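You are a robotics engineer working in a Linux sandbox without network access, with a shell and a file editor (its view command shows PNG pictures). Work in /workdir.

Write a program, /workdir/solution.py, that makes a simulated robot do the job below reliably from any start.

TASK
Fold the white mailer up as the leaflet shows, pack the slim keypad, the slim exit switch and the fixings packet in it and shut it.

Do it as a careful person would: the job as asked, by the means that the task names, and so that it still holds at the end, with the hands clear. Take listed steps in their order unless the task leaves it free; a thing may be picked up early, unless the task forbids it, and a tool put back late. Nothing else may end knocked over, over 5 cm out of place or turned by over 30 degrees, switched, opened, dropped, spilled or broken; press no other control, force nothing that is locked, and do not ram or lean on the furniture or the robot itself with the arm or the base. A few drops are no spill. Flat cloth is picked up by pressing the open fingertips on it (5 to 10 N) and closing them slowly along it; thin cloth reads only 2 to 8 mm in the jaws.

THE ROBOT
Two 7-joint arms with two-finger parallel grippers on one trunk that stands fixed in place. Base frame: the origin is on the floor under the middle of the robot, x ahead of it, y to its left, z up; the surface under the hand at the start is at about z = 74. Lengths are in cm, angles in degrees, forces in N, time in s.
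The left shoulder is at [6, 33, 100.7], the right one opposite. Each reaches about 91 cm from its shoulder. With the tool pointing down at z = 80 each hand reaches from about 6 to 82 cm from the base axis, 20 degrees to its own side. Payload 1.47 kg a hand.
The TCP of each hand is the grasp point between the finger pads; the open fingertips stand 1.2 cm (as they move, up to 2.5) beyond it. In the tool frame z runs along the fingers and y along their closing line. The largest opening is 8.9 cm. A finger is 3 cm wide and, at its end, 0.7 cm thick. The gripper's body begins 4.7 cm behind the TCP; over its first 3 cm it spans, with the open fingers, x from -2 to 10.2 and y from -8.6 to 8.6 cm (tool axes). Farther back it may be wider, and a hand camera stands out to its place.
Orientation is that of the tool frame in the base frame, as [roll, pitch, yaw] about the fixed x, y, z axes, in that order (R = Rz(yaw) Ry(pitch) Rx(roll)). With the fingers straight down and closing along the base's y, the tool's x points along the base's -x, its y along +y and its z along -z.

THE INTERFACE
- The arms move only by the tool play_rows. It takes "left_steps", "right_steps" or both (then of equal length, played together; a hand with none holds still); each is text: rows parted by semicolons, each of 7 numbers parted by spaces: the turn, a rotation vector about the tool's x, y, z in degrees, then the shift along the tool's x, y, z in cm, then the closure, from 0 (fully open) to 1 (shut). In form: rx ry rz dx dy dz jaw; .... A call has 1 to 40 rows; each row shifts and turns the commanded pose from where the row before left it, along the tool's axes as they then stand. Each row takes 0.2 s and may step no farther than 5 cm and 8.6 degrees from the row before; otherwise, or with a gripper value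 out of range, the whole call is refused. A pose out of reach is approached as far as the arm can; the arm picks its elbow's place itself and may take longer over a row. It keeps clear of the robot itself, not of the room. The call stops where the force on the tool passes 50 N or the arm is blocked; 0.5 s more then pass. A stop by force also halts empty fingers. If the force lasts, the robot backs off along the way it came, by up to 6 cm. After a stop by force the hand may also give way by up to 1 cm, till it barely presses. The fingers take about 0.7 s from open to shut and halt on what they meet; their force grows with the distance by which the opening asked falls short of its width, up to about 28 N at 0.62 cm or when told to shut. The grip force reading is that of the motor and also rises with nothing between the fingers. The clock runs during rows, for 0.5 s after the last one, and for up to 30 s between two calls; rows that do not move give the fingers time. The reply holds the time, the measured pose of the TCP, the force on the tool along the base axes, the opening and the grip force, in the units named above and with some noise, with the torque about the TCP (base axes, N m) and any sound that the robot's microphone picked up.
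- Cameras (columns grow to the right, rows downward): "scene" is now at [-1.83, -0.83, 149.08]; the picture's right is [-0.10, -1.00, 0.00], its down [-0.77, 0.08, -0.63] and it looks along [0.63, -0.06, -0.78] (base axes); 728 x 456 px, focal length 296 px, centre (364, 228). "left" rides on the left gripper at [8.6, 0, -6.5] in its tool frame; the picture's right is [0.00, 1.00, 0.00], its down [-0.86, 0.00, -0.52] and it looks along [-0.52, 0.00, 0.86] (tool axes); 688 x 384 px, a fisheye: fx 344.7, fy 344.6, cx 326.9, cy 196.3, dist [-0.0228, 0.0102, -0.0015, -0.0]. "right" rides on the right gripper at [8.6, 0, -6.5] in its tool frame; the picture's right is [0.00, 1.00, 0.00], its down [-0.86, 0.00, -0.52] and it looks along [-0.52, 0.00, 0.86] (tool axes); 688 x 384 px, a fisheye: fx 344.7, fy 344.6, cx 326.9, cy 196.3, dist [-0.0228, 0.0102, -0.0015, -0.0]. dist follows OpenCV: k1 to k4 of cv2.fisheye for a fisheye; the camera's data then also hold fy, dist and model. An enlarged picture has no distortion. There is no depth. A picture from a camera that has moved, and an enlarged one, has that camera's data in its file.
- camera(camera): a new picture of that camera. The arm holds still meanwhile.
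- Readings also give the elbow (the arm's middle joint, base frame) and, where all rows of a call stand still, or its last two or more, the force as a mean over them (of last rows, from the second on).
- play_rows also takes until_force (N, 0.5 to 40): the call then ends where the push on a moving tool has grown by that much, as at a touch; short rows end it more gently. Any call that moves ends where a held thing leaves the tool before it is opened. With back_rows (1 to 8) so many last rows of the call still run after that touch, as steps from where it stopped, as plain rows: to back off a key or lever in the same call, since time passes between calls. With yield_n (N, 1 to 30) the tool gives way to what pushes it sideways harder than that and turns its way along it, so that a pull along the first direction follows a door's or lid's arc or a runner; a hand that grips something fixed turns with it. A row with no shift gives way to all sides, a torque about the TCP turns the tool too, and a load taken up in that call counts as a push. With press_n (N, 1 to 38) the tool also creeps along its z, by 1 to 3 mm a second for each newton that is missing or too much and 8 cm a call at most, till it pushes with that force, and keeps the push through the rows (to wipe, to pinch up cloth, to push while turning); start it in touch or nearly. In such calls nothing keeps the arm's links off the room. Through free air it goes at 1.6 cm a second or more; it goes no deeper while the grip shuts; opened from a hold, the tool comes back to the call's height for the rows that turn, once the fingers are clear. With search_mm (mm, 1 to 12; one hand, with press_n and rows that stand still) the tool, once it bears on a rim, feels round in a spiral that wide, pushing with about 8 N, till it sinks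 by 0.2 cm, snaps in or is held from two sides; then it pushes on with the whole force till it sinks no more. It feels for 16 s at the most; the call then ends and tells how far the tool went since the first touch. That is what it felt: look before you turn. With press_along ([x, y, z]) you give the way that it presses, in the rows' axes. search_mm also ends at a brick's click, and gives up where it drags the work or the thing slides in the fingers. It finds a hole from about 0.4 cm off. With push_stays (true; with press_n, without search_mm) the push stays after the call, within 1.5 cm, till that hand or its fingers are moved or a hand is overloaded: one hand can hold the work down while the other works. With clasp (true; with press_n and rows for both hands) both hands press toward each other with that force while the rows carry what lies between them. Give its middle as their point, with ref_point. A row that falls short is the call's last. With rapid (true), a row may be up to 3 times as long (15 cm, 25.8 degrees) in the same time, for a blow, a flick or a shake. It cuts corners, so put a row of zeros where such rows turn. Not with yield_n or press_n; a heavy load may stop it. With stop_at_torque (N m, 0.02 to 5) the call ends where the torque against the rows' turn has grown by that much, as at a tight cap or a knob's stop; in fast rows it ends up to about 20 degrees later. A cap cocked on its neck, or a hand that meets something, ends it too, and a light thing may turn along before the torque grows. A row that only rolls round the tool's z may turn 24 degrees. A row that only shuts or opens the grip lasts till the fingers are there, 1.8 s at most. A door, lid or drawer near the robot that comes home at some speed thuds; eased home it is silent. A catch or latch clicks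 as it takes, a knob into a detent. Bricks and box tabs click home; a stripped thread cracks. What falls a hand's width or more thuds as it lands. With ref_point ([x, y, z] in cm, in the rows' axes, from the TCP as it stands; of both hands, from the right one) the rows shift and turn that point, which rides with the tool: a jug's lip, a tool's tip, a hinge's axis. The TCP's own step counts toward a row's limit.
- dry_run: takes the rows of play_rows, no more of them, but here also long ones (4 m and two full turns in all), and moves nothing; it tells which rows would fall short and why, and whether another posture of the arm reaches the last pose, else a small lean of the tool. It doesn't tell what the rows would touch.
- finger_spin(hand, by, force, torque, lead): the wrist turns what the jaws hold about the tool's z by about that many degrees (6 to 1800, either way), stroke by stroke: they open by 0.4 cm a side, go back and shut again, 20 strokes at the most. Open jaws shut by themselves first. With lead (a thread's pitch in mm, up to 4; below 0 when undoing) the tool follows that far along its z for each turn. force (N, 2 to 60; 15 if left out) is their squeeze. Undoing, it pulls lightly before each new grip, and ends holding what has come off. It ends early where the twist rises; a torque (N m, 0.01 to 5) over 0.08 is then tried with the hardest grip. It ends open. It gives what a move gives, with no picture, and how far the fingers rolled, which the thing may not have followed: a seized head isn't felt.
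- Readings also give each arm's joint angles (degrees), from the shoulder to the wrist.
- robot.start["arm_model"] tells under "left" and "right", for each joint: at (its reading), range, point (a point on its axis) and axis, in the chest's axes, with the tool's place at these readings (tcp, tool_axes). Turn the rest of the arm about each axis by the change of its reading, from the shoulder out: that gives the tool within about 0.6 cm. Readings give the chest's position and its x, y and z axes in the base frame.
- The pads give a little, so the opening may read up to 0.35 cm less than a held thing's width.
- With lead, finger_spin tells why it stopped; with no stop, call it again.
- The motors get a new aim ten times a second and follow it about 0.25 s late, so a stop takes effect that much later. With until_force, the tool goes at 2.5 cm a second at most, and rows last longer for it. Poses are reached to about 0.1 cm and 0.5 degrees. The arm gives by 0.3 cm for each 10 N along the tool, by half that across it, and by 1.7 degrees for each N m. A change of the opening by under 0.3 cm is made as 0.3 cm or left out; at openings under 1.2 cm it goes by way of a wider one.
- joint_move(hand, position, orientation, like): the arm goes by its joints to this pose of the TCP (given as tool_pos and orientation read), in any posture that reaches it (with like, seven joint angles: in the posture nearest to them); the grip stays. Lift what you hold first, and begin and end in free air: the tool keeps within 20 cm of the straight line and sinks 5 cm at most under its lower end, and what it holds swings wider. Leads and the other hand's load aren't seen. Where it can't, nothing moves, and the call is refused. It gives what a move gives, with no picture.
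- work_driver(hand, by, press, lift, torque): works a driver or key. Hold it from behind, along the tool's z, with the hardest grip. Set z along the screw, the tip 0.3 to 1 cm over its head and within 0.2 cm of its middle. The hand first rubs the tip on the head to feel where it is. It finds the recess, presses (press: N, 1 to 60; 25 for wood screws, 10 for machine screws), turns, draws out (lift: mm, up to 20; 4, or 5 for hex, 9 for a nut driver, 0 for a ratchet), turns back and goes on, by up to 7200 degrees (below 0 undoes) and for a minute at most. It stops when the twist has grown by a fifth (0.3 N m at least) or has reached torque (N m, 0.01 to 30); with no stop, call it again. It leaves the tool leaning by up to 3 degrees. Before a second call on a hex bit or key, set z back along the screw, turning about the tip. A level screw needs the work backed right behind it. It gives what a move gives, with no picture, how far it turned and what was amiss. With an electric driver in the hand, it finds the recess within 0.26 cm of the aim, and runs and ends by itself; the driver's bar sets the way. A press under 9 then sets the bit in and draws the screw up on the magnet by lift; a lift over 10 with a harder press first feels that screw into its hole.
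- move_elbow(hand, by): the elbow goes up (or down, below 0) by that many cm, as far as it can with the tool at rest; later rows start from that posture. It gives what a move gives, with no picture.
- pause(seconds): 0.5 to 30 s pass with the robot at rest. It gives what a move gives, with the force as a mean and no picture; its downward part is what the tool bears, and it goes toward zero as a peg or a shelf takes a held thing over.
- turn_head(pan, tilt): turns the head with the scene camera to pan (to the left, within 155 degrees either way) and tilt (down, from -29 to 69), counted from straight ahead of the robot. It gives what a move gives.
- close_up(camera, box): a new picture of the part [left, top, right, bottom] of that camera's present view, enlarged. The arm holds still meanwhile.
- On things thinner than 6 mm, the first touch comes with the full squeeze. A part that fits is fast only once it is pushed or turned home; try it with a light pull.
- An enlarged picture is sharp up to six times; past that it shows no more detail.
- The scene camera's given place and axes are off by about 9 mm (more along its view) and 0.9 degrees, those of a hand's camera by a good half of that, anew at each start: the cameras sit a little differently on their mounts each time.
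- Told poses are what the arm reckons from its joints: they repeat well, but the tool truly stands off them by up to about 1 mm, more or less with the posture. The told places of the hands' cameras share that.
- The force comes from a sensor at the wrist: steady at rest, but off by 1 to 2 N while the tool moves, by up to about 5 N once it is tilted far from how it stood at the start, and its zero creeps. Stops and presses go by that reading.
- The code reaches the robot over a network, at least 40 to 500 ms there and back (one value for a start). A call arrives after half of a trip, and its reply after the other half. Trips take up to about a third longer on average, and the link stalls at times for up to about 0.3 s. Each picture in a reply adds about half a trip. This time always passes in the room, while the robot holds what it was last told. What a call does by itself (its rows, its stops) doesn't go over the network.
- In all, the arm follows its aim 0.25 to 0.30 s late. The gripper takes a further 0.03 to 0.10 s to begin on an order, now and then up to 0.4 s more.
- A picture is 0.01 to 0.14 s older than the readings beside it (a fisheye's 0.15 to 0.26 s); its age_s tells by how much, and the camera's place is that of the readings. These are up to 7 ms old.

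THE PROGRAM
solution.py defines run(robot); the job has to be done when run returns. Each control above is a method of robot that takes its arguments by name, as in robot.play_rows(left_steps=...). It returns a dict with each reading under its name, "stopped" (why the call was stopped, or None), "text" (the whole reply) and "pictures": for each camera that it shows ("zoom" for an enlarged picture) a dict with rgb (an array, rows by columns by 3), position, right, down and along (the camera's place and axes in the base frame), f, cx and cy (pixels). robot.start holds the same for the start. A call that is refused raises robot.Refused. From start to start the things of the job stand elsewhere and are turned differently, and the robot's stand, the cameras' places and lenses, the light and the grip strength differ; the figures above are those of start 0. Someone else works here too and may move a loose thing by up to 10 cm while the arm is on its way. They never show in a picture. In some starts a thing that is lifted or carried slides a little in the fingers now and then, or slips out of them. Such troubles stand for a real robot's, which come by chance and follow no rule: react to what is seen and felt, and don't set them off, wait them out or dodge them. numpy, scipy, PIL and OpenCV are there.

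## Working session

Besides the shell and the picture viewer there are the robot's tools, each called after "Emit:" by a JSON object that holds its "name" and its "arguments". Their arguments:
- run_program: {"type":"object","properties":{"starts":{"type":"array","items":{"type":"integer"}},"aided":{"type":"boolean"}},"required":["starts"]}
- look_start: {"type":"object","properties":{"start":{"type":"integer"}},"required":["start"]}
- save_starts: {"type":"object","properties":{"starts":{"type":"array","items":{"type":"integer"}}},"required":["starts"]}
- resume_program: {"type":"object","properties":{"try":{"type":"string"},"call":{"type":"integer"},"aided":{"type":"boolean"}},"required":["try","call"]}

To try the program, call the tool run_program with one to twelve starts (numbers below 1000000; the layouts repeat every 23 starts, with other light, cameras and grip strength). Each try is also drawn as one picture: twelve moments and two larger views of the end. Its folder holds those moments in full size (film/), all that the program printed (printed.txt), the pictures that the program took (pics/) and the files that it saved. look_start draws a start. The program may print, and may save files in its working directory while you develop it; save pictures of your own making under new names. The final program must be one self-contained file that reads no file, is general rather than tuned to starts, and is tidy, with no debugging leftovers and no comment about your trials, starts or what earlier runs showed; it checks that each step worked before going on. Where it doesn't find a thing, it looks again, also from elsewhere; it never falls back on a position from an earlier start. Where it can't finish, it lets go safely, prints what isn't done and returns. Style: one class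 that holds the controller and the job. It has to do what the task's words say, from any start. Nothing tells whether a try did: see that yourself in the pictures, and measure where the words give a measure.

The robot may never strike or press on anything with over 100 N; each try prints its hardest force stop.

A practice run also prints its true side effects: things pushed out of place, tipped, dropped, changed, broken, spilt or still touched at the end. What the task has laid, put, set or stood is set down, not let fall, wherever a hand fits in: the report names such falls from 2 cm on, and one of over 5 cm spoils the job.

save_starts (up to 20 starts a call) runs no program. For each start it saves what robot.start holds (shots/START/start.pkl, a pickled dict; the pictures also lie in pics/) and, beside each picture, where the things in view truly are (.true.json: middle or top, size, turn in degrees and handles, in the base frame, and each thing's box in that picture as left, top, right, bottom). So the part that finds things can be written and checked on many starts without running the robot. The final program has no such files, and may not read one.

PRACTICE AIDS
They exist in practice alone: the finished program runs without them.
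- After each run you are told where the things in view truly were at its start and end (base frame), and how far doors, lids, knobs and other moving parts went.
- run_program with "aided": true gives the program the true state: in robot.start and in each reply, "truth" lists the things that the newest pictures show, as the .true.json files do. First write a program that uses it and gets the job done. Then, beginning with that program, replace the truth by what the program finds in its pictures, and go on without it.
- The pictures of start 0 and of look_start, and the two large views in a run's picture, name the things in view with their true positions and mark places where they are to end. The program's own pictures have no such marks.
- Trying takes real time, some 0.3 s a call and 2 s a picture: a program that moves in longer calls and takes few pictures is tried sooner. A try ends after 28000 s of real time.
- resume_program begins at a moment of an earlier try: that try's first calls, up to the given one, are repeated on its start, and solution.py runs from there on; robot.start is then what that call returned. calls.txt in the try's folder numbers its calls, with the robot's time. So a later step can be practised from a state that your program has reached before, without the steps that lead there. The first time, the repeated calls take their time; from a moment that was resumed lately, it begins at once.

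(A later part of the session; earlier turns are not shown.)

```bash
cd /workdir && sed -n 420,800p prog.py
```

```text
    def ease_off(self, *hands):
        """Lifts hands that bear on something, so that the next rows start from where they truly are."""
        low = [hand for hand in hands if self.tip(hand)[2] < 1.5 or np.linalg.norm(self.force(hand)) > 8]
        if low:
            self.move_both({hand: [self.here(hand, 2 * Z)] for hand in low}, step=1.5)

    def transfer(self, goals, height):
        """Up to a height over the table, across and down; the last of the way gently."""
        self.ease_off(*goals)
        level = TABLE + height + 2.4
        paths = {}
        for hand, (goal, frame, width) in goals.items():
            point, *rest = self.here(hand)
            paths[hand] = [(vec(*point[:2], max(level, point[2])), *rest)]
            paths[hand] += [(vec(*goal[:2], min(max(level, goal[2]), goal[2] + rise)), frame, width) for rise in (50, 3, 1.4, 0.5, 0)]
        self.move_both(paths)

    def aside(self, *hands, height=12):
        self.transfer({hand: over_table((45, -52 * SIDE[hand]), 26, 180, OPEN) for hand in hands}, height)

    def settle_posture(self, *hands):
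        """Brings arms that stand aside into the posture from which the folding goes within all joints' ranges."""
        for hand in hands:
            with suppress(Setback):
                self.transfer({hand: over_table((44, -34 * SIDE[hand]), 26, 180, OPEN)}, 26)
            self.take(self.robot.joint_move(hand=hand, position=[46, -32 * SIDE[hand], 101], orientation=[180, 0, 180],
                                            like=[-50, 30, 70, 120, -30, 70, -140]))

    # ------------------------------------------------------------ looking

    def zoom(self, points):
        """An enlarged picture of the scene camera that holds the given points."""
        pixels = project(self.scene, np.asarray(points, float), self.fixes['scene'])
        size = self.scene['rgb'].shape[1::-1]
        box = np.clip([pixels.min(0), pixels.max(0)], 0, size).astype(int)
        return self.robot.close_up(camera='scene', box=box.ravel().tolist())['pictures']['zoom']

    def hand_picture(self, hand):
        self.wait(0.5)
        return self.robot.camera(camera=hand)['pictures'][hand]

    def table_view(self, picture, height):
        """A plan of the table, with the mask `top` of its surface."""
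        view = plan_view(picture, self.fixes['scene'], (15, -75), (105, 80), height, 0.35)
        count, labels, stats, _ = cv2.connectedComponentsWithStats(cv2.morphologyEx(view['lit_wood'], cv2.MORPH_OPEN, np.ones((5, 5))).astype(np.uint8))
        large = np.isin(labels, [i for i in range(1, count) if stats[i, cv2.CC_STAT_AREA] * 0.35 ** 2 > 250])
        if not large.any():
            raise Setback('the table is not in view')
        hull = cv2.convexHull(np.argwhere(large).astype(np.int32))[:, 0]
        return dict(view, top=filled(large.shape, [hull]))

    def table_picture(self):
        self.aside('left', 'right')
        return self.zoom([(x, y, TABLE) for x in (24, 102) for y in (-66, 66)])

    def mailer_picture(self):
        return self.zoom(placed([(u, v, 0) for u in (-26, 26) for v in (-14, 31)], self.pose))

    def find_item(self, picture, name):
        """A thing's place and direction from a picture of the table, or else from the hands' cameras."""
        view = self.table_view(picture, 0.8)
        allowed, eye = cv2.erode(view['top'], np.ones((5, 5))), vec(*picture['position'])
        for hand in SIDE:
            sight = self.tool(hand)[0] - eye
            allowed *= np.linalg.norm(eye[:2] + sight[:2] * (TABLE - eye[2]) / sight[2] - view['grid'], axis=-1) > 15
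        seen = match_item(view, name, range(0, 180, 6), allowed)
        for hand, x, y in [(hand, x, -y * SIDE[hand]) for hand in SIDE for x, y in ((48, 42), (58, 20))]:
            if seen:
                return seen
            self.transfer({hand: over_table((x, y), 28, 180, OPEN)}, 28)
            near = plan_view(self.hand_picture(hand), self.fixes[hand], (x - 16, y - 28), (x + 32, y + 28), 0.8, 0.35, last_row=235)
            seen = match_item(near, name, range(0, 180, 6))
            self.aside(hand)
        if not seen:
            raise Setback('the %s is nowhere to be seen' % name)
        return seen

    def survey_blank(self, picture):
        """Finds the flat mailer, and its place at the table's front edge, where the front wall overhangs."""
        guess = match_blank(plan_view(picture, self.fixes['scene'], (15, -60), (105, 65), 0.2, 0.5))
        self.pose, self.fixes, found = align('scene', picture, BLANK_EDGES, guess, self.fixes, () if self.calibrated else ['scene'])
        if len(found[0]) < 0.5 * len(BLANK_EDGES):
            raise Setback('the mailer is not seen clearly')
        view = self.table_view(picture, 0)
        near = abs(view['grid'][0, :, 1] - BENCH_Y) < 20
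        self.bench = vec(np.median(view['grid'][view['top'][:, near].argmax(0), 0, 0]) + 7.2, BENCH_Y, -90)
        return view, found

    def calibrate(self):
        """Finds the mounting errors of the three cameras from views of the flat mailer."""
        picture = self.table_picture()
        views = [('scene', picture, self.survey_blank(picture)[1])]
        for hand, side in SIDE.items():
            for u, v, heading in ((9, -6, 180), (-7, -6, 180), (3, 16, 0), (12, 6, -75 * side)):
                self.move(hand, over_table(placed((u * side, v, 0), self.pose), 23, heading, OPEN))
                picture = self.hand_picture(hand)
                middle = placed((*PIVOT, 0), self.pose)
                guess = match_blank(plan_view(picture, self.fixes[hand], middle - 36, middle + 36, 0.2, 0.5))
                views.append((hand, picture, align(hand, picture, BLANK_EDGES, guess, self.fixes, [hand])[2]))
            self.aside(hand)
        pose, fixes = adjust(views, self.pose, self.fixes, list(self.fixes), 0.5)
        for camera, picture, found in views:
            if len(found[0]) < 100 or np.median(abs(misses(picture, fixes[camera], found, pose))) > 0.3:
                raise Setback('the views of the mailer disagree')
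        self.pose, self.fixes, self.calibrated = pose, fixes, True

    def wood_share(self, picture, points):
        return colours(picture, self.fixes['scene'], placed(points, self.pose).reshape(1, -1, 3))['wood'].mean()

    def measure(self):
        """Follows the mailer by those of its edges that the arms leave in view; gives the picture."""
        picture = self.mailer_picture()
        pose, _, (edges, *_) = align('scene', picture, self.edges, self.pose, self.fixes)
        point, run = edges[:, 0], edges[:, 2]
        grip = np.c_[run[:, 1], -run[:, 0], -np.sum(run[:, :2] * point[:, :2], 1) / 10]
        if np.linalg.eigvalsh(grip.T @ grip)[0] > 4:
            self.pose = pose
        if self.wood_share(picture, self.edges[:, 0] - 0.5 * self.edges[:, 1]) > 0.15:
            raise Setback('the mailer has moved')
        return picture

    def sees(self, edges):
        """Whether the mailer shows these edges where they belong."""
        picture = self.measure()
        return len(find_edges(picture, self.fixes['scene'], edges, self.pose, 0.35)[0]) > 0.4 * len(edges)

    def is_packed(self, picture, name):
        colour, area = MARKS[name]
        inside = colours(picture, self.fixes['scene'], placed(lattice((-9, -3), (9, 6), 0.2, 1.9), self.pose))
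        return inside[colour].sum() * 0.2 ** 2 > area

    def anchor(self, hand):
        """A hand that has shut on a side of the box tells where that side is."""
        self.pose[:2] = placed((self.tip(hand)[0] - 10 * SIDE[hand], 0, 0), self.pose)[:2]

    # ------------------------------------------------------------ the three things

    def plan_grasp(self, hand, place, angle, width):
        """The most upright grasp (heading, pitch, roll) that the arm reaches, or None."""
        middle = 150 * SIDE[hand]
        square = min((angle, angle + 180), key=lambda a: abs(wrap(a - middle)))
        tilts = sorted(((pitch - 8 + 3 * abs(roll) + abs(skew), turn + skew, pitch, roll) for turn in (square, square + 180)
                        for pitch in range(8, 37, 4) for roll in (0, -5, 5, -10, 10) for skew in (0, -12, 12)), key=lambda t: t[0])
        for _, heading, pitch, roll in tilts:
            if abs(wrap(heading - 85 * SIDE[hand])) < 110 and stretch(hand, over_table(place, 9, heading, width, pitch, roll)) < 1:
                return heading, pitch, roll
        return None

    def draw_near(self, hand, place):
        """Slides a thing that lies too far off towards the robot, under the fingertips; gives its new place."""
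        self.transfer({hand: over_table(place, 4, 180, 1.5, 42)}, 8)
        self.touch(hand, 3.4)
        point, *rest = self.here(hand)
        self.move(hand, *[self.here(hand)] * 2, (point - (10, 0, 0), *rest), step=0.8, press_n=6, press_along=self.along(hand, DOWN))
        self.shift(hand, 4 * Z)
        return place - (10, 0)

    def grasp_height(self, name, pitch, roll):
        return 0.25 + 1.5 * sind(pitch) + (ITEMS[name][0] / 2 + 2) * abs(sind(roll))

    def pick(self, name):
        """Takes a thing by its long sides; gives the hand and the grasp's tilt."""
        width = ITEMS[name][0]
        seen = self.find_item(self.table_picture(), name)
        hand = 'left' if seen[0][1] > BENCH_Y + 5 else 'right'
        steady = False
        for _ in range(7):
            grasp = self.plan_grasp(hand, *seen, width)
            if not grasp:
                seen, steady = (self.draw_near(hand, seen[0]), seen[1]), False
                continue
            heading, *tilt = grasp
            if steady:
                break
            self.transfer({hand: over_table(seen[0], 9, heading, width + 3, *tilt)}, 12)
            view = plan_view(self.hand_picture(hand), self.fixes[hand], seen[0] - 16, seen[0] + 16, 0.8, 0.14, last_row=262)
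            aimed, seen = seen, match_item(view, name, range(0, 180, 2))
            if not seen:
                raise Setback('the %s is not where it was seen' % name)
            steady = np.linalg.norm(seen[0] - aimed[0]) < 2.5 and abs(sind(seen[1] - aimed[1])) < 0.35
        else:
            raise Setback('the hand does not get to the %s' % name)
        point, frame, _ = over_table(seen[0], self.grasp_height(name, *tilt), heading, width, *tilt)
        self.move(hand, (point + 4 * Z, frame, width + 3), (point + 2.5 * Z, frame, width + 3))
        if self.move(hand, (point, frame, width + 3), step=0.5, until_force=5):
            raise Setback('the fingers came down on the %s' % name)
        self.move(hand, *[(point, frame, width - 0.5)] * 5)
        if abs(self.opening(hand) - width) > 0.4 or self.now[hand + '_grasp_force'] < 6:
            raise Setback('the %s is not in the fingers' % name)
        self.carrier, self.origin = hand, (name, (point, frame, self.width[hand]))
        self.shift(hand, 3 * Z, step=1)
        return hand, tilt

    def set_down(self, hand, name, waypoint):
        """Lowers a held thing from a little above a waypoint until it rests, and lets it go."""
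        self.move(hand, self.moved(waypoint, 0.7 * Z), step=1.0)
        self.touch(hand, 1.6)
        self.let_go(hand, name, 2)

    def let_go(self, hand, name, clearance):
        self.carrier = None
        width = ITEMS[name][0] + clearance
        self.move(hand, *[self.here(hand, width=width)] * 3, self.here(hand, 3 * Z, width), step=1)

    def room(self, view):
        """For each cell of a plan, its distance from all that the mailer and the hands will sweep."""
        areas = [OUTLINE @ turn_z(self.pose[2])[:2, :2].T + self.pose[:2] + t * self.pivot_error() for t in np.linspace(0, 1, 8)]
        areas += [(rectangle(*size) + (0, v)) @ turn_z(-90)[:2, :2].T + self.bench[:2] for size, v in (((51, 56), 13), ((71, 10), 0))]
        swept = filled(view['top'].shape, [(area - view['grid'][0, 0]) / view['cell'] for area in areas])
        return cv2.distanceTransform(1 - swept, cv2.DIST_L2, 5) * view['cell']

    def clear_table(self):
        """Sets aside one thing that lies in the way or far off; False if there is none."""
        picture = self.table_picture()
        view, _ = self.survey_blank(picture)
        room, grid = self.room(view), view['grid']
        for name in ITEMS:
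            seen = self.find_item(picture, name)
            hand = 'left' if seen[0][1] > BENCH_Y + 5 else 'right'
            away = np.linalg.norm(grid - seen[0], axis=-1)
            reach = np.linalg.norm(grid - SHOULDER[hand][:2], axis=-1)
            if room.flat[away.argmin()] > 4.5 and reach.flat[away.argmin()] < 68:
                continue
            bare = cv2.morphologyEx(np.maximum(view['wood'], away < 6).astype(np.uint8), cv2.MORPH_CLOSE, np.ones((3, 3))) * view['top']
            free = cv2.distanceTransform(bare, cv2.DIST_L2, 5) * view['cell']
            merit = np.minimum(np.minimum(free, room), 7.5) - 0.01 * away - 100 * ((reach > 65) | ((grid[..., 1] - BENCH_Y) * SIDE[hand] > 0))
            spot = grid[np.unravel_index(merit.argmax(), merit.shape)]
            hand, tilt = self.pick(name)
            goal = over_table(spot, self.grasp_height(name, *tilt), 180, self.width[hand], *tilt)
            self.move(hand, self.moved(goal, 3 * Z), step=3)
            self.set_down(hand, name, goal)
            return True
        return False

    def offset_in_hand(self, hand, name):
        """How far a thing held over the wood sits behind the fingers' middle, from where its front end is seen."""
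        u, v, height = self.tip(hand)
        front = v - ITEMS[name][1] / 2
        strip = lattice((u - 1.2, front - 2), (u + 1.2, front + 2), 0.05, height - 0.45)
        wood = colours(self.hand_picture(hand), self.fixes[hand], placed(strip, self.pose))['wood'].mean(0) > 0.8
        offset = 0.05 * np.cumsum(2 * wood - 1).argmax() - 2
        if abs(offset) > 1.7:
            raise Setback('the %s has slid in the fingers' % name)
        return offset

    def pack(self, name, u):
        """Sets a thing down in the box, lengthwise from front to back."""
        self.aside('left', 'right')
        if self.is_packed(self.measure(), name):
            return
        if u == 0:
            self.spread('right')
        hand, tilt = self.pick(name)
        side, width = SIDE[hand], self.width[hand]

        def spot(u, v, rise):
            return over_table(placed((u, v, 0), self.pose), self.grasp_height(name, *tilt) + rise, self.pose[2] - 90, width, *tilt)
        self.move(hand, spot(30 * side, 3, 3), spot(21 * side, 3, 3), step=3)
        self.measure()
        v = 0.3 - self.offset_in_hand(hand, name)
        self.move(hand, spot(21 * side, v, 3), spot(20 * side, v, 7.2), spot(u, v, 7.2), spot(u, v, 7.2), step=2.5)
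        if not self.move(hand, spot(u, v, -0.7), step=0.4, until_force=3.5) or self.tip(hand)[2] > 3.2:
            raise Setback('the %s does not go in' % name)
        self.let_go(hand, name, 0.7)
        self.aside(hand)
        if not self.is_packed(self.measure(), name):
            raise Setback('the %s is not in the box' % name)

    def spread(self, hand):
        """Parts the two things in the box with the backs of the fingers, to make room for the third."""
        def spot(height, width):
            return self.at((0, 0.3, height), lean(V, 8), -V, width)
        self.transfer({hand: spot(3.5, 0)}, 9)
        self.move(hand, spot(1.1, 0), step=0.4, until_force=4)
        height = self.tip(hand)[2] + 0.1
        self.move(hand, *[spot(height, width) for width in (*np.linspace(0.4, 6.3, 15), 6.3, 6.3, 6.3, 5)], spot(3.5, 5))

    # ------------------------------------------------------------ bringing the blank to the table's edge

    def pivot_error(self):
        return (placed((*PIVOT, 0), self.bench) - placed((*PIVOT, 0), self.pose))[:2]

    def slide_blank(self):
        """One stroke of sliding and turning the blank under the fingertips; False if it lies in place."""
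        self.survey_blank(self.table_picture())
        shift, turn = self.pivot_error(), wrap(self.bench[2] - self.pose[2])
        if np.linalg.norm(shift) < 1.3 and abs(turn) < 3:
            return False
        pivot, turn = placed((*PIVOT, 0), self.pose)[:2], np.clip(turn, -64, 64)

        def fingers(hand, centre, angle, radius=13):
            return over_table(centre - SIDE[hand] * radius * turn_z(angle)[:2, 1], 1.0, 180 + angle / 2, 6)
        strokes = {hand: [fingers(hand, pivot, -turn / 2)] + [fingers(hand, pivot + shift, a) for a in np.linspace(-turn, turn, 9) / 2] for hand in SIDE}
        if max(stretch(hand, self.moved(strokes[hand][0], 5 * Z)) for hand in SIDE) > 1:
            hand = 'left' if pivot[1] > 0 else 'right'
            strokes = {hand: [fingers(hand, centre, 0, 0) for centre in (pivot, pivot + shift)]}
        self.transfer({hand: stroke[0] for hand, stroke in strokes.items()}, 6)
        for hand in strokes:
            self.touch(hand)
        self.move_both({hand: [self.here(hand)] * 3 for hand in strokes}, press_n=12)
        self.move_both({hand: [(vec(*point[:2], self.tool(hand)[0][2]), *rest) for point, *rest in stroke[1:]] for hand, stroke in strokes.items()},
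                       step=0.8, press_n=12)
        self.move_both({hand: [self.here(hand, 4 * Z)] for hand in strokes})
        return True

    # ------------------------------------------------------------ folding

    def hold_flat(self, hand, point, z, x, width=OPEN, force=32, height=5):
        """Presses the fingertips on a flat part of the mailer and leaves them so."""
        self.transfer({hand: self.at((*point, height), z, x, width)}, height)
        self.measure()
        self.transfer({hand: self.at((*point, 1.0), z, x, width)}, 0)
        self.touch(hand)
        self.press(hand, force, push_stays=True)

    def hold_middle(self, hand):
        self.hold_flat(hand, (6.5 * SIDE[hand], 2), DOWN, -V, OPEN, 37, 8)

    def hold_base(self, hand):
        self.hold_flat(hand, (8.5 * SIDE[hand], 2), DOWN, -V, 7, 37, 8)

    def pinch(self, hand, v, height):
        """Shuts the fingers on what stands along the hand's side of the base; gives its thickness."""
        def spot(height, width):
            return self.at((10 * SIDE[hand], v, height), DOWN, -V, width)
        self.transfer({hand: spot(8.5, 4.5)}, 8.5)
        if self.move(hand, spot(4.5, 4.5), step=0.5, until_force=6):
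            raise Setback('a side of the box is in the way')
        self.move(hand, spot(height, 4.5), spot(height, 3), spot(height, 1.5), *[spot(height, 0)] * 4, step=1.5)
        return self.opening(hand)

    def hold_side(self, hand):
        """Pinches the ears or the finished wall of a side and draws them down, which squares the box and holds it."""
        if not 0.15 < self.pinch(hand, 0, 1.35) < 1.4:
            raise Setback('the %s side is not in the fingers' % hand)
        self.touch(hand, force=8)
        self.press(hand, 26, rows=10, push_stays=True)

    def slacken(self, hand):
        """Keeps the box down but lets the held ears rise, so that no wall leans in under the other side."""
        self.move(hand, *[self.here(hand, width=1.3)] * 8, press_n=26, push_stays=True)

    def hold_rim(self, hand):
        """Presses the box down by the top of a side wall, leaning out of the lid's way."""
        out = U * SIDE[hand]

        def spot(u, height):
            return self.at(out * u + (0, -1.8, height), lean(-out, 26), out, 6)
        self.move(hand, spot(24, 14))
        self.measure()
        self.move(hand, spot(13, 9.5), step=3)
        self.move(hand, spot(11.1, 6.8), step=1)
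        self.touch(hand)
        if abs(self.tip(hand)[2] - 5.8) > 0.6:
            raise Setback('the hand has missed the rim')
        self.press(hand, 25, push_stays=True)

    def back_off(self, hand, distance=9):
        """Opens shut fingers and draws them back along their length."""
        width = max(self.width[hand], 4.5)
        point, frame = self.tool(hand)
        self.move(hand, *[(point + 0.4 * Z, frame, width)] * 3, (point + Z - distance * frame[:, 2], frame, width), step=2)

    def swing(self, hand, out, length, start, end, force):
        """Takes the edge of a panel along its arc, pressing it towards its crease."""
        arc = [self.here(hand, (out * (cosd(a) - cosd(start)) + Z * (sind(a) - sind(start))) * length) for a in np.linspace(start, end, 4)[1:]]
        slope = start / 2 + end / 4
        self.move(hand, *arc, step=0.3, press_n=force, press_along=self.along(hand, -out * cosd(slope) - Z * sind(slope)))

    def lift_edge(self, hand, crease, out, length, x, force, height, dwell):
        """Raises the free edge of a panel that lies on the table, on the pad of one open finger."""
        outside = self.at(vec(*crease, 0.7) + out * (length + 0.8), lean(-out, 3), x, OPEN, out)
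        for _ in range(4):
            self.transfer({hand: outside}, height)
            self.touch(hand, force=2.5)
            self.press(hand, force - 1, -out, rows=10)
            self.swing(hand, out, length, 0, 20, force)
            self.swing(hand, out, length, 20, 46, force)
            self.wait(dwell)
            if self.force(hand) @ out > 2.5:
                self.shift(hand, out * 2.2 - Z * 1.2, step=1.0)
```

```bash
cd /workdir && sed -n 800,1200p prog.py
```

```text
                self.shift(hand, out * 2.2 - Z * 1.2, step=1.0)
                return outside
        raise Setback('the edge keeps slipping off the finger')

    def raise_back(self):
        """Stands the tuck flap up, pinches it and leads the lid and the back wall over the base and back."""
        def carry(angle):
            return self.at(vec(5.5, 6.15, 3.3) + (V * cosd(angle) + Z * sind(angle)) * (18.1 + 0.1 * sind(angle)), DOWN, U)

        def check():
            if not 0.15 < self.opening('right') < 0.7:
                raise Setback('the tuck flap is not in the fingers')
        self.transfer({'right': self.at((8, 24, 4), DOWN, U, OPEN)}, 12)
        self.hold_flat('left', (-2, 12.5), lean(U, 12), -U)
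        self.measure()
        self.move('right', self.lift_edge('right', (5.5, 24.23), V, 5.5, U, 11, 2, 0.5), step=1.0)
        self.press('right', 7, -V, rows=8)
        self.swing('right', V, 5.5, 25, 45, 8)
        self.swing('right', V, 5.5, 45, 62, 8)
        self.move('right', self.at((5.5, 24.33, 3.6), DOWN, U, OPEN, V), step=0.5)
        self.move('right', *[self.at((5.5, 24.33, 3.3), DOWN, U, width, V) for width in np.linspace(OPEN, 0, 10)], carry(0), carry(0))
        check()
        self.edges = np.r_[SIDE_EDGES, FRONT_EDGES]
        self.hold_flat('left', (-18.7, 0), lean(U, 10), -U, height=3)
        self.measure()
        self.move('right', *[carry(angle) for angle in (*range(6, 137, 10), 143)], step=1.5)
        self.wait(20)
        check()
        self.move('right', *[carry(angle) for angle in range(135, 84, -10)], step=1.5)
        self.move('right', *[self.here('right', width=5)] * 3, self.here('right', 5 * Z, 5))
        self.transfer({'left': self.at((-18, -6, 10), DOWN, -V)}, 8)
        self.move('right', self.at((24, 8, 26), DOWN, U, 7), self.at((24, -4, 14), DOWN, -V, 7))

    def raise_front(self):
        """Takes the overhanging front wall from below and leads it over the base and back."""
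        def spot(angle):
            tilt = 22 * np.clip((130 - angle) / 60, 0, 1)
            z, radial = unit(lean(V, tilt) + 0.36 * U), -V * cosd(angle) + Z * sind(angle)
            if angle < 90 - tilt:
                edge = radial * 6.05 + z * np.interp(angle, (-12, 50), (3.0, 1.2))
            else:
                edge = radial * np.interp(angle, (70, 130), (4.85, 4.5))
            edge = edge + vec(-3, -6.15, 0.1) - 0.1 * (V * sind(angle) + Z * cosd(angle))
            return self.at(edge - 1.5 * (V * cosd(tilt) + Z * sind(tilt)), z, -V)
        self.measure()
        self.move('left', self.at((-8, -15, 8), lean(V, 15), -V), self.moved(spot(-12), 5 * Z - 1.5 * V))
        self.edges = SIDE_EDGES
        self.move('left', self.moved(spot(-12), -1.5 * V), step=1.5)
        self.move('left', *[spot(angle) for angle in (-12, -4, 4, 12, 20, *range(30, 131, 10), 135)], step=0.6, turn=3)
        self.wait(20)
        self.move('left', *[spot(angle) for angle in range(115, 54, -15)], step=0.8, turn=4)
        self.move('left', self.here('left', (-2, -1.5, 6)), self.at((-20, -3, 10), lean(U, 30), -V))
        if not self.sees(FOOT_EDGES):
            raise Setback('the front wall does not stand')
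        self.edges = np.r_[SIDE_EDGES, FOOT_EDGES]

    def fold_ear(self, hand, end):
        """Sweeps in the ear of the back wall (end +1) or of the front wall (end -1) on the hand's side."""
        out = U * SIDE[hand]

        def spot(angle, gap=0.0):
            radial, push = out * cosd(angle) - V * end * sind(angle), -out * sind(angle) - V * end * cosd(angle)
            if end > 0:
                outward = np.interp(angle, (0, 25, 60, 90, 140), (50, 48, 28, 16, 14))
                forward = np.interp(angle, (0, 25, 60, 150), (-3, 0, 14, 18))
            else:
                outward = np.interp(angle, (0, 60, 100, 150), (0, 14, 16, 14))
                forward = np.interp(angle, (0, 60, 130), (12, 5, -9))
            radius = np.interp(angle, (0, 60, 90, 135), (4.3 if end > 0 else 3.6, 3.6, 4.2, 5.3))
            z = unit(DOWN - out * np.tan(np.radians(outward)) + V * np.tan(np.radians(forward)))
            return self.pushing(out * 10 + vec(0, 6.3 * end, 1.6) + radial * radius, push, z, gap)
        if end > 0:
            self.move(hand, self.at(out * 20 + (0, -3, 10), lean(-out, 30), -V))
        self.measure()
        start = spot(0, 1.8)
        if end > 0:
            self.move(hand, self.moved(start, out * 5 + (0, -3, 3)), self.moved(start, out * 5 + 2 * Z), start)
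        else:
            self.transfer({hand: start}, 8)
        self.move(hand, *[spot(angle) for angle in (*range(0, 121, 15), 133, 145)], step=0.7, turn=4)
        self.wait(8)
        self.shift(hand, -2.8 * end * V, step=0.5)
        self.shift(hand, out + 8 * Z)
        if not 0.15 < self.pinch(hand, 2.2 * end, 3.5) < 0.7:
            raise Setback('the ear has not stayed in')
        self.back_off(hand, 5)

    def pushing(self, point, direction, z, gap=0.0):
        """A waypoint with the side of the shut fingertips against a point of a panel."""
        frame = axes(z, -V)
        return self.at(point - direction * (1.5 * abs(frame[:, 0] @ direction) + 0.55 * abs(frame[:, 1] @ direction) + 0.1 + gap), z, -V)

    def raise_side(self, hand):
        """Lifts the edge of a side, slips a finger under it and stands it up."""
        out = U * SIDE[hand]

        def scoop(u, height):
            return self.at(out * u + Z * height, lean(-out, 50), -V, OPEN, out)
        self.measure()
        self.edges = self.edges[self.edges[:, 0] @ out < 17]
        self.lift_edge(hand, out[:2] * 16.77, out, 6.3, -V, 8, 8, 3)
        self.move(hand, self.at(out * 24.3 + Z * 3, lean(-out, 5), -V, OPEN, out), scoop(24.3, 2), scoop(24, 0.72), step=1.5)
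        self.move(hand, scoop(20.5, 0.72), step=0.6)
        self.move(hand, *[scoop(10.4 + (10.1 - a / 100) * cosd(a), 0.3 + (10.1 - a / 100) * sind(a)) for a in (10, 20, 30, 45, 60, 75, 92)], step=0.8)
        self.wait(5)
        self.move(hand, scoop(18, 7), scoop(25, 6), step=1.5)
        self.shift(hand, 4 * out + 3 * V)
        if self.wood_share(self.measure(), lattice((19.5, -5), (22.5, -3), 0.4) * (SIDE[hand], 1, 1)) < 0.4:
            raise Setback('the side does not stand')

    def curl_side(self, hand):
        """Rolls a standing side over the ears with shut fingers, and opens them astride it."""
        out = U * SIDE[hand]

        def lead(u, height, tilt=45, width=0):
            return self.at(out * u + Z * height, lean(-out, tilt), -V, width)

        def roll(angle):
            return lead(10.32 - 1.55 * sind(angle), 6.3 + 1.55 * cosd(angle), np.interp(angle, (45, 100), (45, 0)))
        self.move(hand, lead(17, 6.5), step=2)
        self.move(hand, lead(13, 7.4), lead(11.2, 7.7), step=1)
        self.move(hand, *[roll(angle) for angle in (10, 25, 45, 60, 75, 90, 100)], step=0.4, turn=4)
        self.press(hand, 11, rows=5)
        if self.tip(hand)[2] > 6.3:
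            self.move(hand, lead(9, 7.4, 0), step=0.4)
            self.slacken(OTHER[hand])
            self.move(hand, roll(100), step=0.4)
            self.press(hand, 14, rows=8)
        self.wait(12)
        self.move(hand, *[lead(8.8 + width / 10, 7.4, 0, width) for width in range(7)], step=0.5)
        self.progress.add('creased')
        self.move(hand, lead(9.4, 5, 0, 6), step=0.4)

    def gather_side(self, hand):
        """Gets the fingers astride a side that was rolled before and may have sprung open."""
        out = U * SIDE[hand]

        def spot(u, height, tilt, width=OPEN):
            return self.at(out * u + Z * height, lean(-out, tilt), -V, width, out)
        self.slacken(OTHER[hand])
        self.move(hand, spot(24, 6, 45), spot(20, 2, 45), step=2)
        self.move(hand, spot(15, 2, 45), spot(12.5, 3.3, 45), *[spot(10.6, 5.5, 45, width) for width in np.linspace(OPEN, 1.9, 10)], step=0.6)
        self.press(hand, 22, rows=10)
        self.wait(12)
        self.move(hand, *[spot(10.7, 5.3, 45, width) for width in np.linspace(2.4, 5.5, 6)], spot(10.7, 4.2, 0, 5.5), step=0.6, turn=4)

    def roll_side(self, hand):
        """Rolls a side in, squeezes it flat and draws its tabs down into the base."""
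        out = U * SIDE[hand]

        def astride(height, width, u=10):
            return self.at(out * u + Z * height, DOWN, -V, width)

        def squeeze(width, height=1.1):
            return astride(height, width, 10.48 - width / 2)
        self.move(hand, self.at(out * 26 + Z * 6.5, lean(-out, 45), -V))
        self.measure()
        self.anchor(OTHER[hand])
        (self.gather_side if 'creased' in self.progress else self.curl_side)(hand)
        if self.move(hand, squeeze(4.2, 3.7), squeeze(4.2), step=0.4, until_force=25):
            raise Setback('the side does not give way')
        self.move(hand, *[squeeze(width) for width in np.linspace(4.2, 1.3, 11)], squeeze(1.3), squeeze(1.3))
        for height, width in ((1.1, 0.85), (1.8, 0.7), (2.5, 0.5)):
            if self.opening(hand) > 2.5:
                raise Setback('the side has not rolled in')
            self.move(hand, astride(height, 1.5), *[astride(height, width)] * 6)
            self.press(hand, 32, rows=10)
            self.move(hand, *[astride(0.6, 1.1)] * 6, *[astride(0.6, 1.5)] * 6)
            if 'click' in self.progress:
                break
        self.move(hand, *[astride(1, 4)] * 3, astride(9, 4), astride(9, 0), astride(7.2, 0))
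        self.touch(hand, force=4)
        self.press(hand, 12, rows=6)
        self.press(hand, 25, rows=6)
        self.move(hand, self.here(hand, 3 * Z), self.at(out * 24 + 14 * Z, DOWN, -V, 4))
        rim = RIM_EDGES[RIM_EDGES[:, 0] @ out > 0]
        if 'click' not in self.progress or not self.sees(rim):
            raise Setback('the tabs have not clicked home')
        self.edges = np.r_[self.edges, rim]

    def fold_wing(self, hand):
        out = U * SIDE[hand]
        z = lean(-out, 55)

        def spot(angle, gap=0.0):
            radial, push = out * cosd(angle) - V * sind(angle), -out * sind(angle) - V * cosd(angle)
            return self.pushing(out * 9.22 + (0, 6.25, 11.2) + radial * np.interp(angle, (0, 60, 90, 140), (4.2, 3.3, 3.9, 5.2)), push, z, gap)
        self.move(hand, self.at(out * 22 + (0, 0, 14), lean(-out, 30), -V))
        self.measure()
        self.move(hand, self.at(out * 19 + (0, 9.5, 12), z, -V), spot(0, 1.6))
        self.move(hand, *[spot(angle) for angle in range(0, 151, 15)], step=0.7)
        self.wait(6)
        self.move(hand, *[spot(angle) for angle in range(135, 59, -15)], self.at(out * 18 + 14 * Z, lean(-out, 30), -V), step=1.2)
        self.move(hand, self.at(out * 26 + (0, -3, 12), lean(-out, 30), -V))
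        if self.wood_share(self.measure(), [out * u + (0, 6.25, height) for u in np.arange(12, 13.9, 0.3) for height in np.arange(12, 15, 0.3)]) < 0.4:
            raise Setback('the wing has not stayed in')

    def fold_flap(self):
        """Pinches the tuck flap and folds it well over while the lid leans back."""
        def grip(lid, flap, width=0.0, radius=3.3):
            return self.at(vec(-2.5, 6.15, 6.2) + 12 * ray(lid) + radius * ray(lid + flap), -ray(lid + flap), U, width)
        self.move('right', self.at((18, 2, 26), DOWN, U, 6), grip(0, 0, 6, 7.5), grip(0, 0, 6))
        self.move('right', *[grip(0, 0, width) for width in (5, 4, 3, 2, 1, 0, 0, 0)])
        self.move('right', *[grip(*a) for a in ((-10, 10), (-20, 25), (-30, 45), (-40, 65), (-50, 85), (-55, 105), (-60, 120), (-60, 140))], step=1.5, turn=5)
        self.wait(15)
        if not 0.15 < self.opening('right') < 0.7:
            raise Setback('the tuck flap is not in the fingers')
        self.move('right', grip(-50, 120), grip(-40, 100), grip(-30, 84), step=1.5, turn=5)
        self.move('right', *[grip(-30, 84, 3)] * 3, grip(-30, 84, 3, 9))

    def shut_lid(self):
        """The rear finger brings the lid down while the front finger steers the flap in behind the front wall."""
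        def spot(lid, back, width=OPEN):
            return self.at(vec(2.8, 6.15, 6.2) + (12 - back) * ray(lid) + 0.1 * ray(lid - 90) + V * back * max(0, -sind(lid)), DOWN, U, width, V)

        def steer(lid, back, flap):
            return spot(lid, back, back * sind(lid) + max(0.45, 0.1 + back * cosd(lid) * np.tan(np.radians(180 - lid - flap))))
        self.measure()
        self.move('right', self.at((2.8, 2, 25), lean(V, 30), U, OPEN), self.moved(spot(-32, 2), 2 * V + 7.5 * Z), self.moved(spot(-32, 2), 2 * V))
        self.move('right', *[spot(*a) for a in ((-32, 2), (-15, 2), (0, 2), (15, 2.4), (30, 3.2), (45, 4.7), (55, 6))], step=1.0)
        self.move('right', *[steer(*a) for a in ((55, 6, 90), (55, 6, 100), (55, 6, 106), (60, 6.5, 107), (64, 7, 107), (68, 7, 107), (74, 7, 107))], step=0.3)
        self.move('right', spot(79, 6, 7.2), spot(84, 4, 7.2), spot(88, 1.6, 7.2), step=0.5)
        self.press('right', 7, rows=8)
        self.shift('right', 4 * Z, step=0.5)
        self.move('right', self.here('right', 13 * U), self.at((15, -4.5, 7.3), DOWN, U), step=2)
        self.wait(3)
        if self.move('right', self.at((4, -4.5, 7.3), DOWN, U), step=0.5, until_force=3):
            raise Setback('the lid stands ajar')
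        self.shift('right', 6 * Z, step=1.5)

    def clear_hands(self):
        self.move_both({hand: [self.here(hand, 8 * Z), self.here(hand, 8 * Z + 14 * side * U)] for hand, side in SIDE.items()})

    # ------------------------------------------------------------ the job

    def prepare(self):
        """Clears the way, slides the blank to the table's edge and calibrates the cameras on it."""
        for _ in range(16):
            if self.clear_table() or self.slide_blank():
                continue
            if self.calibrated:
                return self.settle_posture('left', 'right')
            self.calibrate()
        raise Setback('the mailer does not come to its place')

    def steps(self):
        """The job in its order: what is done, how the mailer is held meanwhile, and the action with its arguments."""
        return [('laying out the blank', None, self.prepare),
                ('raising the back wall', None, self.raise_back),
                ('raising the front wall', (self.hold_middle, 'right'), self.raise_front),
                ('folding the left back ear', (self.hold_base, 'right'), self.fold_ear, 'left', 1),
                ('folding the left front ear', (self.hold_base, 'right'), self.fold_ear, 'left', -1),
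                ('folding the right back ear', (self.hold_base, 'left'), self.fold_ear, 'right', 1),
                ('folding the right front ear', (self.hold_base, 'left'), self.fold_ear, 'right', -1),
                ('raising the right side', (self.hold_base, 'left'), self.raise_side, 'right'),
                ('rolling the right side in', (self.hold_side, 'left'), self.roll_side, 'right'),
                ('raising the left side', (self.hold_side, 'right'), self.raise_side, 'left'),
                ('rolling the left side in', (self.hold_side, 'right'), self.roll_side, 'left'),
                ('packing the keypad', None, self.pack, 'keypad', -3.3),
                ('packing the exit switch', None, self.pack, 'exit switch', 3.3),
                ('packing the fixings packet', None, self.pack, 'fixings packet', 0),
                ('folding the left wing', (self.hold_rim, 'right'), self.fold_wing, 'left'),
                ('folding the right wing', (self.hold_rim, 'left'), self.fold_wing, 'right'),
                ('folding the tuck flap', (self.hold_rim, 'left'), self.fold_flap),
                ('shutting the lid', (self.hold_rim, 'left'), self.shut_lid),
                ('clearing the hands', None, self.clear_hands)]

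    def change_hold(self, hold):
        """Takes a new hold before giving up the old one, unless the same hand is needed."""
        old, self.holder = self.holder, hold
        if old == hold:
            return
        if old and not (hold and hold[1] != old[1]):
            self.back_off(old[1])
            old = None
        if hold:
            hold[0](hold[1])
        if old:
            self.back_off(old[1])

    def put_back(self):
        name, waypoint = self.origin
        side = SIDE[self.carrier]
        u, _, height = self.tip(self.carrier)
        if abs(u) < 20:
            self.move(self.carrier, self.here(self.carrier, (0, 0, 8.5 - height)), self.here(self.carrier, (20 * side - u, 0, 8.5 - height)), step=2)
        self.transfer({self.carrier: self.moved(waypoint, 3 * Z)}, 8)
        self.set_down(self.carrier, name, waypoint)

    def retreat(self):
        """Sets down what is carried and takes both hands away, each as far as it can go."""
        moves = [(self.put_back,)] if self.carrier else []
        moves += [(move, hand) for move in (self.back_off, self.rise, self.settle_posture, self.aside) for hand in ('right', 'left')]
        for move, *arguments in moves:
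            try:
                move(*arguments)
            except (Setback, self.robot.Refused) as trouble:
                print('While drawing back: %s.' % trouble)
            self.carrier = self.holder = None

    def rise(self, hand):
        self.shift(hand, Z * max(0, 26 - self.tip(hand)[2]), step=2.5)

    def find_again(self, action):
        """Finds the mailer anew after a setback; a flat one is brought back to its place."""
        if not self.calibrated:
            self.take(self.robot.turn_head(pan=6 if self.scene['along'][1] < 0 else -6, tilt=50))
            self.scene = self.robot.camera(camera='scene')['pictures']['scene']
        elif len(self.edges) < len(BLANK_EDGES):
            self.pose = search(self.table_picture(), self.fixes['scene'], self.edges, self.pose)
            self.measure()
        elif action != self.prepare:
            self.prepare()

    def attempt(self, what, hold, action, *arguments):
        self.progress = set()
        for again in range(TRIES):
            try:
                if again:
                    self.find_again(action)
                self.change_hold(hold)
                action(*arguments)
                return True
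            except (Setback, self.robot.Refused) as trouble:
                print('Setback in %s: %s.' % (what, trouble))
                self.retreat()
        return False

    def run(self):
        steps = self.steps()
        self.settle_posture('left', 'right')
        while steps and self.attempt(*steps[0]):
            steps.pop(0)
        print('Not done: %s.' % ', '.join(step[0] for step in steps) if steps else 'The mailer is folded, packed and shut.')


def run(robot):
    MailerJob(robot).run()
```

```bash
cd /workdir && cat dev.py; cat drv.py; cat summ.py; cat lg.sh ex.sh rl.sh; ls runs | tail -20
```

```text
"""Development wrapper: logs every call against the truth."""
import sys,pickle,traceback,os,time,hashlib
import numpy as np
import prog
from prog import *
np.set_printoptions(suppress=True,precision=2,linewidth=200)
LOC={'white mailer':(0,0),'left inner wall':(-20.08,0),'right inner wall':(20.08,0),'left outer wall':(-13.37,0),'right outer wall':(13.37,0),'left wall top':(-16.77,0),'right wall top':(16.77,0)}
def short(n): return ''.join(w[0] for w in n.split()).upper()
class Spy:
    def __init__(s,robot,dev): s.r=robot; s.dev=dev; s.start=robot.start; s.Refused=robot.Refused; s.n=0
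    def __getattr__(s,name):
        f=getattr(s.r,name)
        def call(**k):
            s.n+=1
            r=f(**k); s.dev.saw(name,k,r); return r
        return call
class Dev(MailerJob):
    def __init__(s,robot,state=None):
        s.T={}; s.logf=open('log.txt','w'); s.last=''; s.pics=[]; s.base=0
        s.note(robot.start)
        super().__init__(Spy(robot,s) if 'pictures' in robot.start and 'scene' in robot.start['pictures'] else s.fake(robot))
        if state: s.restore(*state)
    def fake(s,robot):
        spy=Spy(robot,s); spy.start=dict(robot.start,pictures=robot.camera(camera='scene')['pictures']); return spy
    KEEP=('width','fixes','pose','edges','calibrated','carrier','progress','bench','origin')
    def restore(s,run,call):
        S=pickle.load(open('/workdir/runs/%s/states.pkl'%run,'rb')); s.__dict__.update(S[call]); s.base=call
        if s.holder: s.holder=(getattr(s,s.holder[0]),s.holder[1])
        for h in SIDE:
            if abs(s.width[h]-s.opening(h))>0.7: s.width[h]=min(s.opening(h),OPEN)
    def note(s,r):
        s.fresh={t['name'].replace('white mailer ',''):t for t in r.get('truth') or []}
        for n,t in s.fresh.items():
            if n in s.T and (n=='white mailer' or n.split()[0] in('slim','fixings')) and not (getattr(s,'carrier',None) and n.endswith(s.origin[0])):
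                d=np.linalg.norm(vec(*t['centre'])-s.T[n]['centre'])
                if d>1.5: s.log('   JUMP',n,s.T[n]['centre'],'->',t['centre'],'yaw',t['yaw'],'tilt',t.get('tilt'))
        s.T.update(s.fresh)
    def true_pose(s):
        T=s.fresh
        if 'white mailer' not in T: return None
        m=T['white mailer']; c=vec(*m['centre'][:2]); est=[]
        for a,b in (('left outer wall','right outer wall'),('left wall top','right wall top'),('left inner wall','right inner wall')):
            if a in T and b in T:
                d=vec(*T[b]['centre'][:2])-T[a]['centre'][:2]; est.append((np.degrees(np.arctan2(d[1],d[0])),np.linalg.norm(d)**2))
        y=m['yaw']+(np.average([wrap(e[0]-m['yaw']) for e in est],weights=[e[1] for e in est]) if est else 0)
        return vec(*c,y)
    def log(s,*a): print(*a,file=s.logf,flush=True)
    def where(s):
        fr=[f for f in traceback.extract_stack() if f.filename.endswith('prog.py') and f.name not in ('run','move','move_both','shift','take','<dictcomp>','attempt','<lambda>')]
        return '/'.join(f.name for f in fr[-2:])+':%d'%(fr[-1].lineno if fr else 0)
    def saw(s,name,k,r):
        s.note(r)
        if not hasattr(s,'now'): return
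        n=s.base+s.robot.n
        if 'left_tool_pos' not in r:
            if name in('close_up','camera'): s.pics.append((n,s.where(),list(r['pictures'].values())[0],s.true_pose(),s.pose.copy(),dict(s.fixes),s.edges))
            return
        s.now=r
        hands=[h for h in SIDE if h+'_steps' in k or k.get('hand')==h] or list(SIDE)
        f=lambda v,d=1:' '.join('%.*f'%(d,x) for x in v)
        tp=s.true_pose(); keep=s.pose
        if tp is not None: s.pose=tp
        line=' '.join('%s[%s] F[%s] w%.2f g%.0f'%(h[0].upper(),f(s.tip(h)),f(s.force(h)),s.opening(h),r[h+'_grasp_force']) for h in hands); s.pose=keep
        ang=' '.join('%s=%.0f'%(short(m),x['now']) for m,x in sorted(s.fresh.items()) if 'now' in x and abs(x['now'])>2 and abs(x['now']-90)>2.5)
        if getattr(s,'exact',0): ang=' '.join('%s=%.1f'%(short(m),x['now']) for m,x in sorted(s.fresh.items()) if 'now' in x and abs(x['now'])>0.4)
        extra=[l[:150] for l in r['text'].split('\n') if l.startswith('heard') or 'out of reach' in l]
        if r['stopped'] and 'as much as was asked' not in r['stopped']: extra.append('STOP '+r['stopped'][:90])
        q=' q'+' '.join(f(r[h+'_joint angles'],0) for h in hands)
        s.log(n,'t%.0f'%r['time_s'],s.where(),line,'M',f(tp) if tp is not None else '',ang,*extra,'|',q)
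        s.pending=n
    def snapshot(s):
        if not hasattr(s,'states'): s.states={}
        s.states[s.base+s.robot.n]={k:(v.copy() if hasattr(v,'copy') else v) for k,v in s.__dict__.items() if k in s.KEEP}
        s.states[s.base+s.robot.n]['holder']=s.holder and (s.holder[0].__name__,s.holder[1])
    def move_both(s,*a,**k):
        try: return super().move_both(*a,**k)
        finally: s.snapshot()
    def wait(s,t): super().wait(t); s.snapshot()
    def report(s,tag,ok=True):
        tp=s.true_pose()
        if tp is not None:
            e=(s.pose-tp)[:2]@turn_z(tp[2])[:2,:2]
            s.log('   SEE',s.where(),tag,'' if ok else 'FAILED','err u %.2f v %.2f yaw %.1f'%(*e,wrap(s.pose[2]-tp[2])))
    def measure(s):
        old=s.pose; ok=False
        try: r=super().measure(); ok=s.pose is not old; return r
        finally: s.report('measure',ok)
    def attempt(s,what,*a):
        s.snapshot(); s.log('STEP',what,'@',s.base+s.robot.n); return super().attempt(what,*a)
    def retreat(s): s.log('RETREAT',repr(sys.exc_info()[1])[:150]); super().retreat()
    def wood_share(s,p,pts):
        r=super().wood_share(p,pts)
        if r>0.02: s.log('   WOOD',s.where(),'%.2f'%r)
        return r
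    def offset_in_hand(s,hand,name):
        t=[t for n,t in s.T.items() if n.endswith(name)]
        if t: s.log('   INHAND true',(vec(*t[0]['centre'])-placed((0,0,0),s.pose))@turn_z(s.pose[2])-s.tip(hand),'yaw',wrap(t[0]['yaw']-s.pose[2]),'tilt',t[0].get('tilt'))
        r=super().offset_in_hand(hand,name); s.log('   INHAND seen %.2f'%r); return r
    def start_at(s,name):
        steps=s.steps(); k=[i for i,x in enumerate(steps) if name in x[0]][0]; return steps[k:]
    def anchor(s,h): super().anchor(h); s.report('anchor')
    def survey_blank(s,p):
        r=super().survey_blank(p); s.report('survey bench %s'%s.bench); return r
    def calibrate(s):
        super().calibrate(); s.report('calibrated')
    def clear_hands(s):
        super().clear_hands(); s.exact=1
        for pts in ([(u,v,z) for u in (-11,11) for v in (-7,7) for z in (0,7)],[(u,v,z) for u in (-4,4) for v in (-7,3) for z in (3,7)]):
            s.zoom(placed(pts,s.pose)); s.log('   END',' '.join('%s=%.1f'%(short(m),x['now']) for m,x in sorted(s.fresh.items()) if 'now' in x))
    def finish(s):
        pickle.dump(getattr(s,'states',{}),open('states.pkl','wb')); pickle.dump(s.pics,open('pics.pkl','wb'))
def drive(robot,body,state=None):
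    d=Dev(robot,state)
    try: body(d)
    except Exception as e:
        print('FAILED',repr(e)[:200],' < '.join('%s:%d'%(f.name,f.lineno) for f in traceback.extract_tb(e.__traceback__)[::-1][:6]))
    finally: d.finish()
def resume(robot,run,step,last=None):
    import re
    call=[int(l.split('@')[1]) for l in open('/workdir/runs/%s/log.txt'%run) if l.startswith('STEP') and step in l][0]
    def body(d):
        for st in d.start_at(step):
            if not d.attempt(*st): print('gave up',st[0]); return
            if last and last in st[0]: return
    drive(robot,body,(run,call))
import sys; sys.path.insert(0,'/workdir')
from dev import *
def run(robot): drive(robot,lambda d:d.run())
"""summ.py RUN : key lines per try"""
import sys,glob,re
def ang(l,k):
    m=re.search(r' %s=(-?\d+)'%k,l); return m.group(1) if m else '.'
for d in sorted(glob.glob(f'/workdir/runs/{sys.argv[1]}*'),key=lambda p:int(p.split('start')[-1].split('_')[0])):
    try: L=open(d+'/log.txt').read().split('\n')
    except FileNotFoundError: continue
    L=[l.split('|')[0] for l in L if l]
    def find(p): return [l for l in L if re.search(p,l)]
    def after(p,k,n=1):
        out=[]
        for i,l in enumerate(L):
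            if re.search(p,l):
                nx=[x for x in L[i+1:] if x[0].isdigit()]
                out.append('/'.join(ang(l,q)+'>'+(ang(nx[n-1],q) if len(nx)>=n else '') for q in k if ang(l,q)!='.'))
        return ' '.join(out)
    cal=find('calibrated')
    see=[tuple(map(float,re.findall(r'-?\d+\.\d+',l.split('err')[1]))) for l in find('SEE.*(measure|anchor)')]
    w=[max(see,key=lambda e:abs(e[k]))[k] for k in range(3)] if see else ''
    print('##',d.split('/')[-1],[l for l in L if l[0].isdigit()][-1].split()[:3],'cal',cal[0].split('err')[1] if cal else '-','worst',w,'measfail',len(find('measure FAILED')),'strokes',len(find('slide_blank/transfer')),'parks',len(find('clear_table/set_down'))//2)
    print('   BW',' '.join(ang(l,'BW') for l in find('raise_back:')[-6:]),'FW',after('raise_front/wait',['FW']),'ears',' '.join(after('fold_ear/wait',[k]).split()[0] if after('fold_ear/wait',[k]).split() else '-' for k in ('LBE','LFE','RBE','RFE')),
      'OW',after('raise_side/wait',['ROW','LOW']),'rollF',[max([float(np) for l in find('(roll|curl)_side:.* %s\\['%h) for np in re.findall(r'\d+\.\d',re.search(r'F\[(.*?)\]',l).group(1))] or [0]) for h in 'RL'],
      'clicks',[l.split()[2].split('/')[0][:9]+'*%d'%l.count('click') for l in find('click')],'wings',after('fold_wing/wait',['LLW','RLW']),'flap',after('fold_flap/wait',['TF'],2))
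    for i,l in enumerate(L):
        if re.search('STOP (?!.*held thing)|out of reach|thud|RETREAT|JUMP',l):
            nx=next((x for x in L[i:] if x[0].isdigit()),'')
            if 'JUMP' in l and re.search('slide_blank|spread',nx): continue
            print('   !',l[:240],('<'+' '.join(nx.split()[:3])) if not l[0].isdigit() else '')
    print('   wood',[l.split()[1].split('/')[0][-9:]+l.split()[2] for l in find('WOOD')],'inhand',[re.sub(r'.*true \[ *\S+ +(\S+).*',r'\1',l).replace('   INHAND seen ','s') for l in find('INHAND')])
    fm=[tuple(map(float,re.search(r' M (\S+) (\S+) (\S+)',l).groups())) for l in find('raise_front.* M \\d')]
    if fm: print('   frontslip %.1f %.1f'%(fm[-1][0]-fm[0][0],fm[-1][2]-fm[0][2]),'lifts',len(find('lift_edge/wait')),'curl',after('curl_side/wait',['RWT','LWT']),'slack',len(find('slacken')),'drags',len(find('roll_side/press')),'near',len(find('draw_near/touch')),'held',[ang(l,'FW')+'/'+ang(l,'BW') for l in find('hold_side/press')[:1]],'END',[x.strip()[4:] for x in find('END')[-1:]])
    p=open(d+'/printed.txt').read().strip()
    if p: print('   P',p[-300:])
#!/bin/bash
# lg.sh run from-regex to-regex [grep]
cut -d'|' -f1 /workdir/runs/$1/log.txt | sed -n "/$2/,/$3/{p;/$3/q}" | grep -E "${4:-.}" | sed -E 's/ (BW|FW|LBE|LFE|RBE|RFE)=(7|8)[0-9]//g; s/ t[0-9]+ [a-z_]+\// /; s/STOP stopped in row ([0-9]+) .*held thing.*/held\1/' | cut -c1-150
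#!/bin/bash
# ex.sh run [grep]
cut -d'|' -f1 /workdir/runs/$1/log.txt | grep -E "${2:-.}" | sed -E 's/ (LBE|LFE|RBE|RFE|TF|L)=[-0-9.]+//g; s/ t[0-9]+ ([a-z_]+\/)?/ /; s/STOP stopped in row ([0-9]+) .*held thing.*/held\1/; s/ M [-0-9. ]+ / /' | cut -c1-170
#!/bin/bash
# rl.sh run [from] : roll log
cut -d'|' -f1 /workdir/runs/$1/log.txt | sed -n "/${2:-curl_side\|gather_side}/,\$p" | sed -E 's/ t[0-9]+ ([a-z_]+\/)?/ /; s/STOP stopped in row ([0-9]+) .*held thing.*/held\1/; s/ (LBE|LFE|RBE|RFE|L|TF|RLW|LLW)=[-0-9.]+//g; s/ M [-0-9. ]+ / /' | grep -v -E 'settle_posture|rise:' | cut -c1-160
049_start1
050_start1
051_start25
051_start26
051_start27
051_start29
051_start37
051_start42
052_start27
053_start27
054_start27
055_start27
056_start27
057_start27
058_start25
058_start27
058_start28
058_start37
058_start40
058_start42
```

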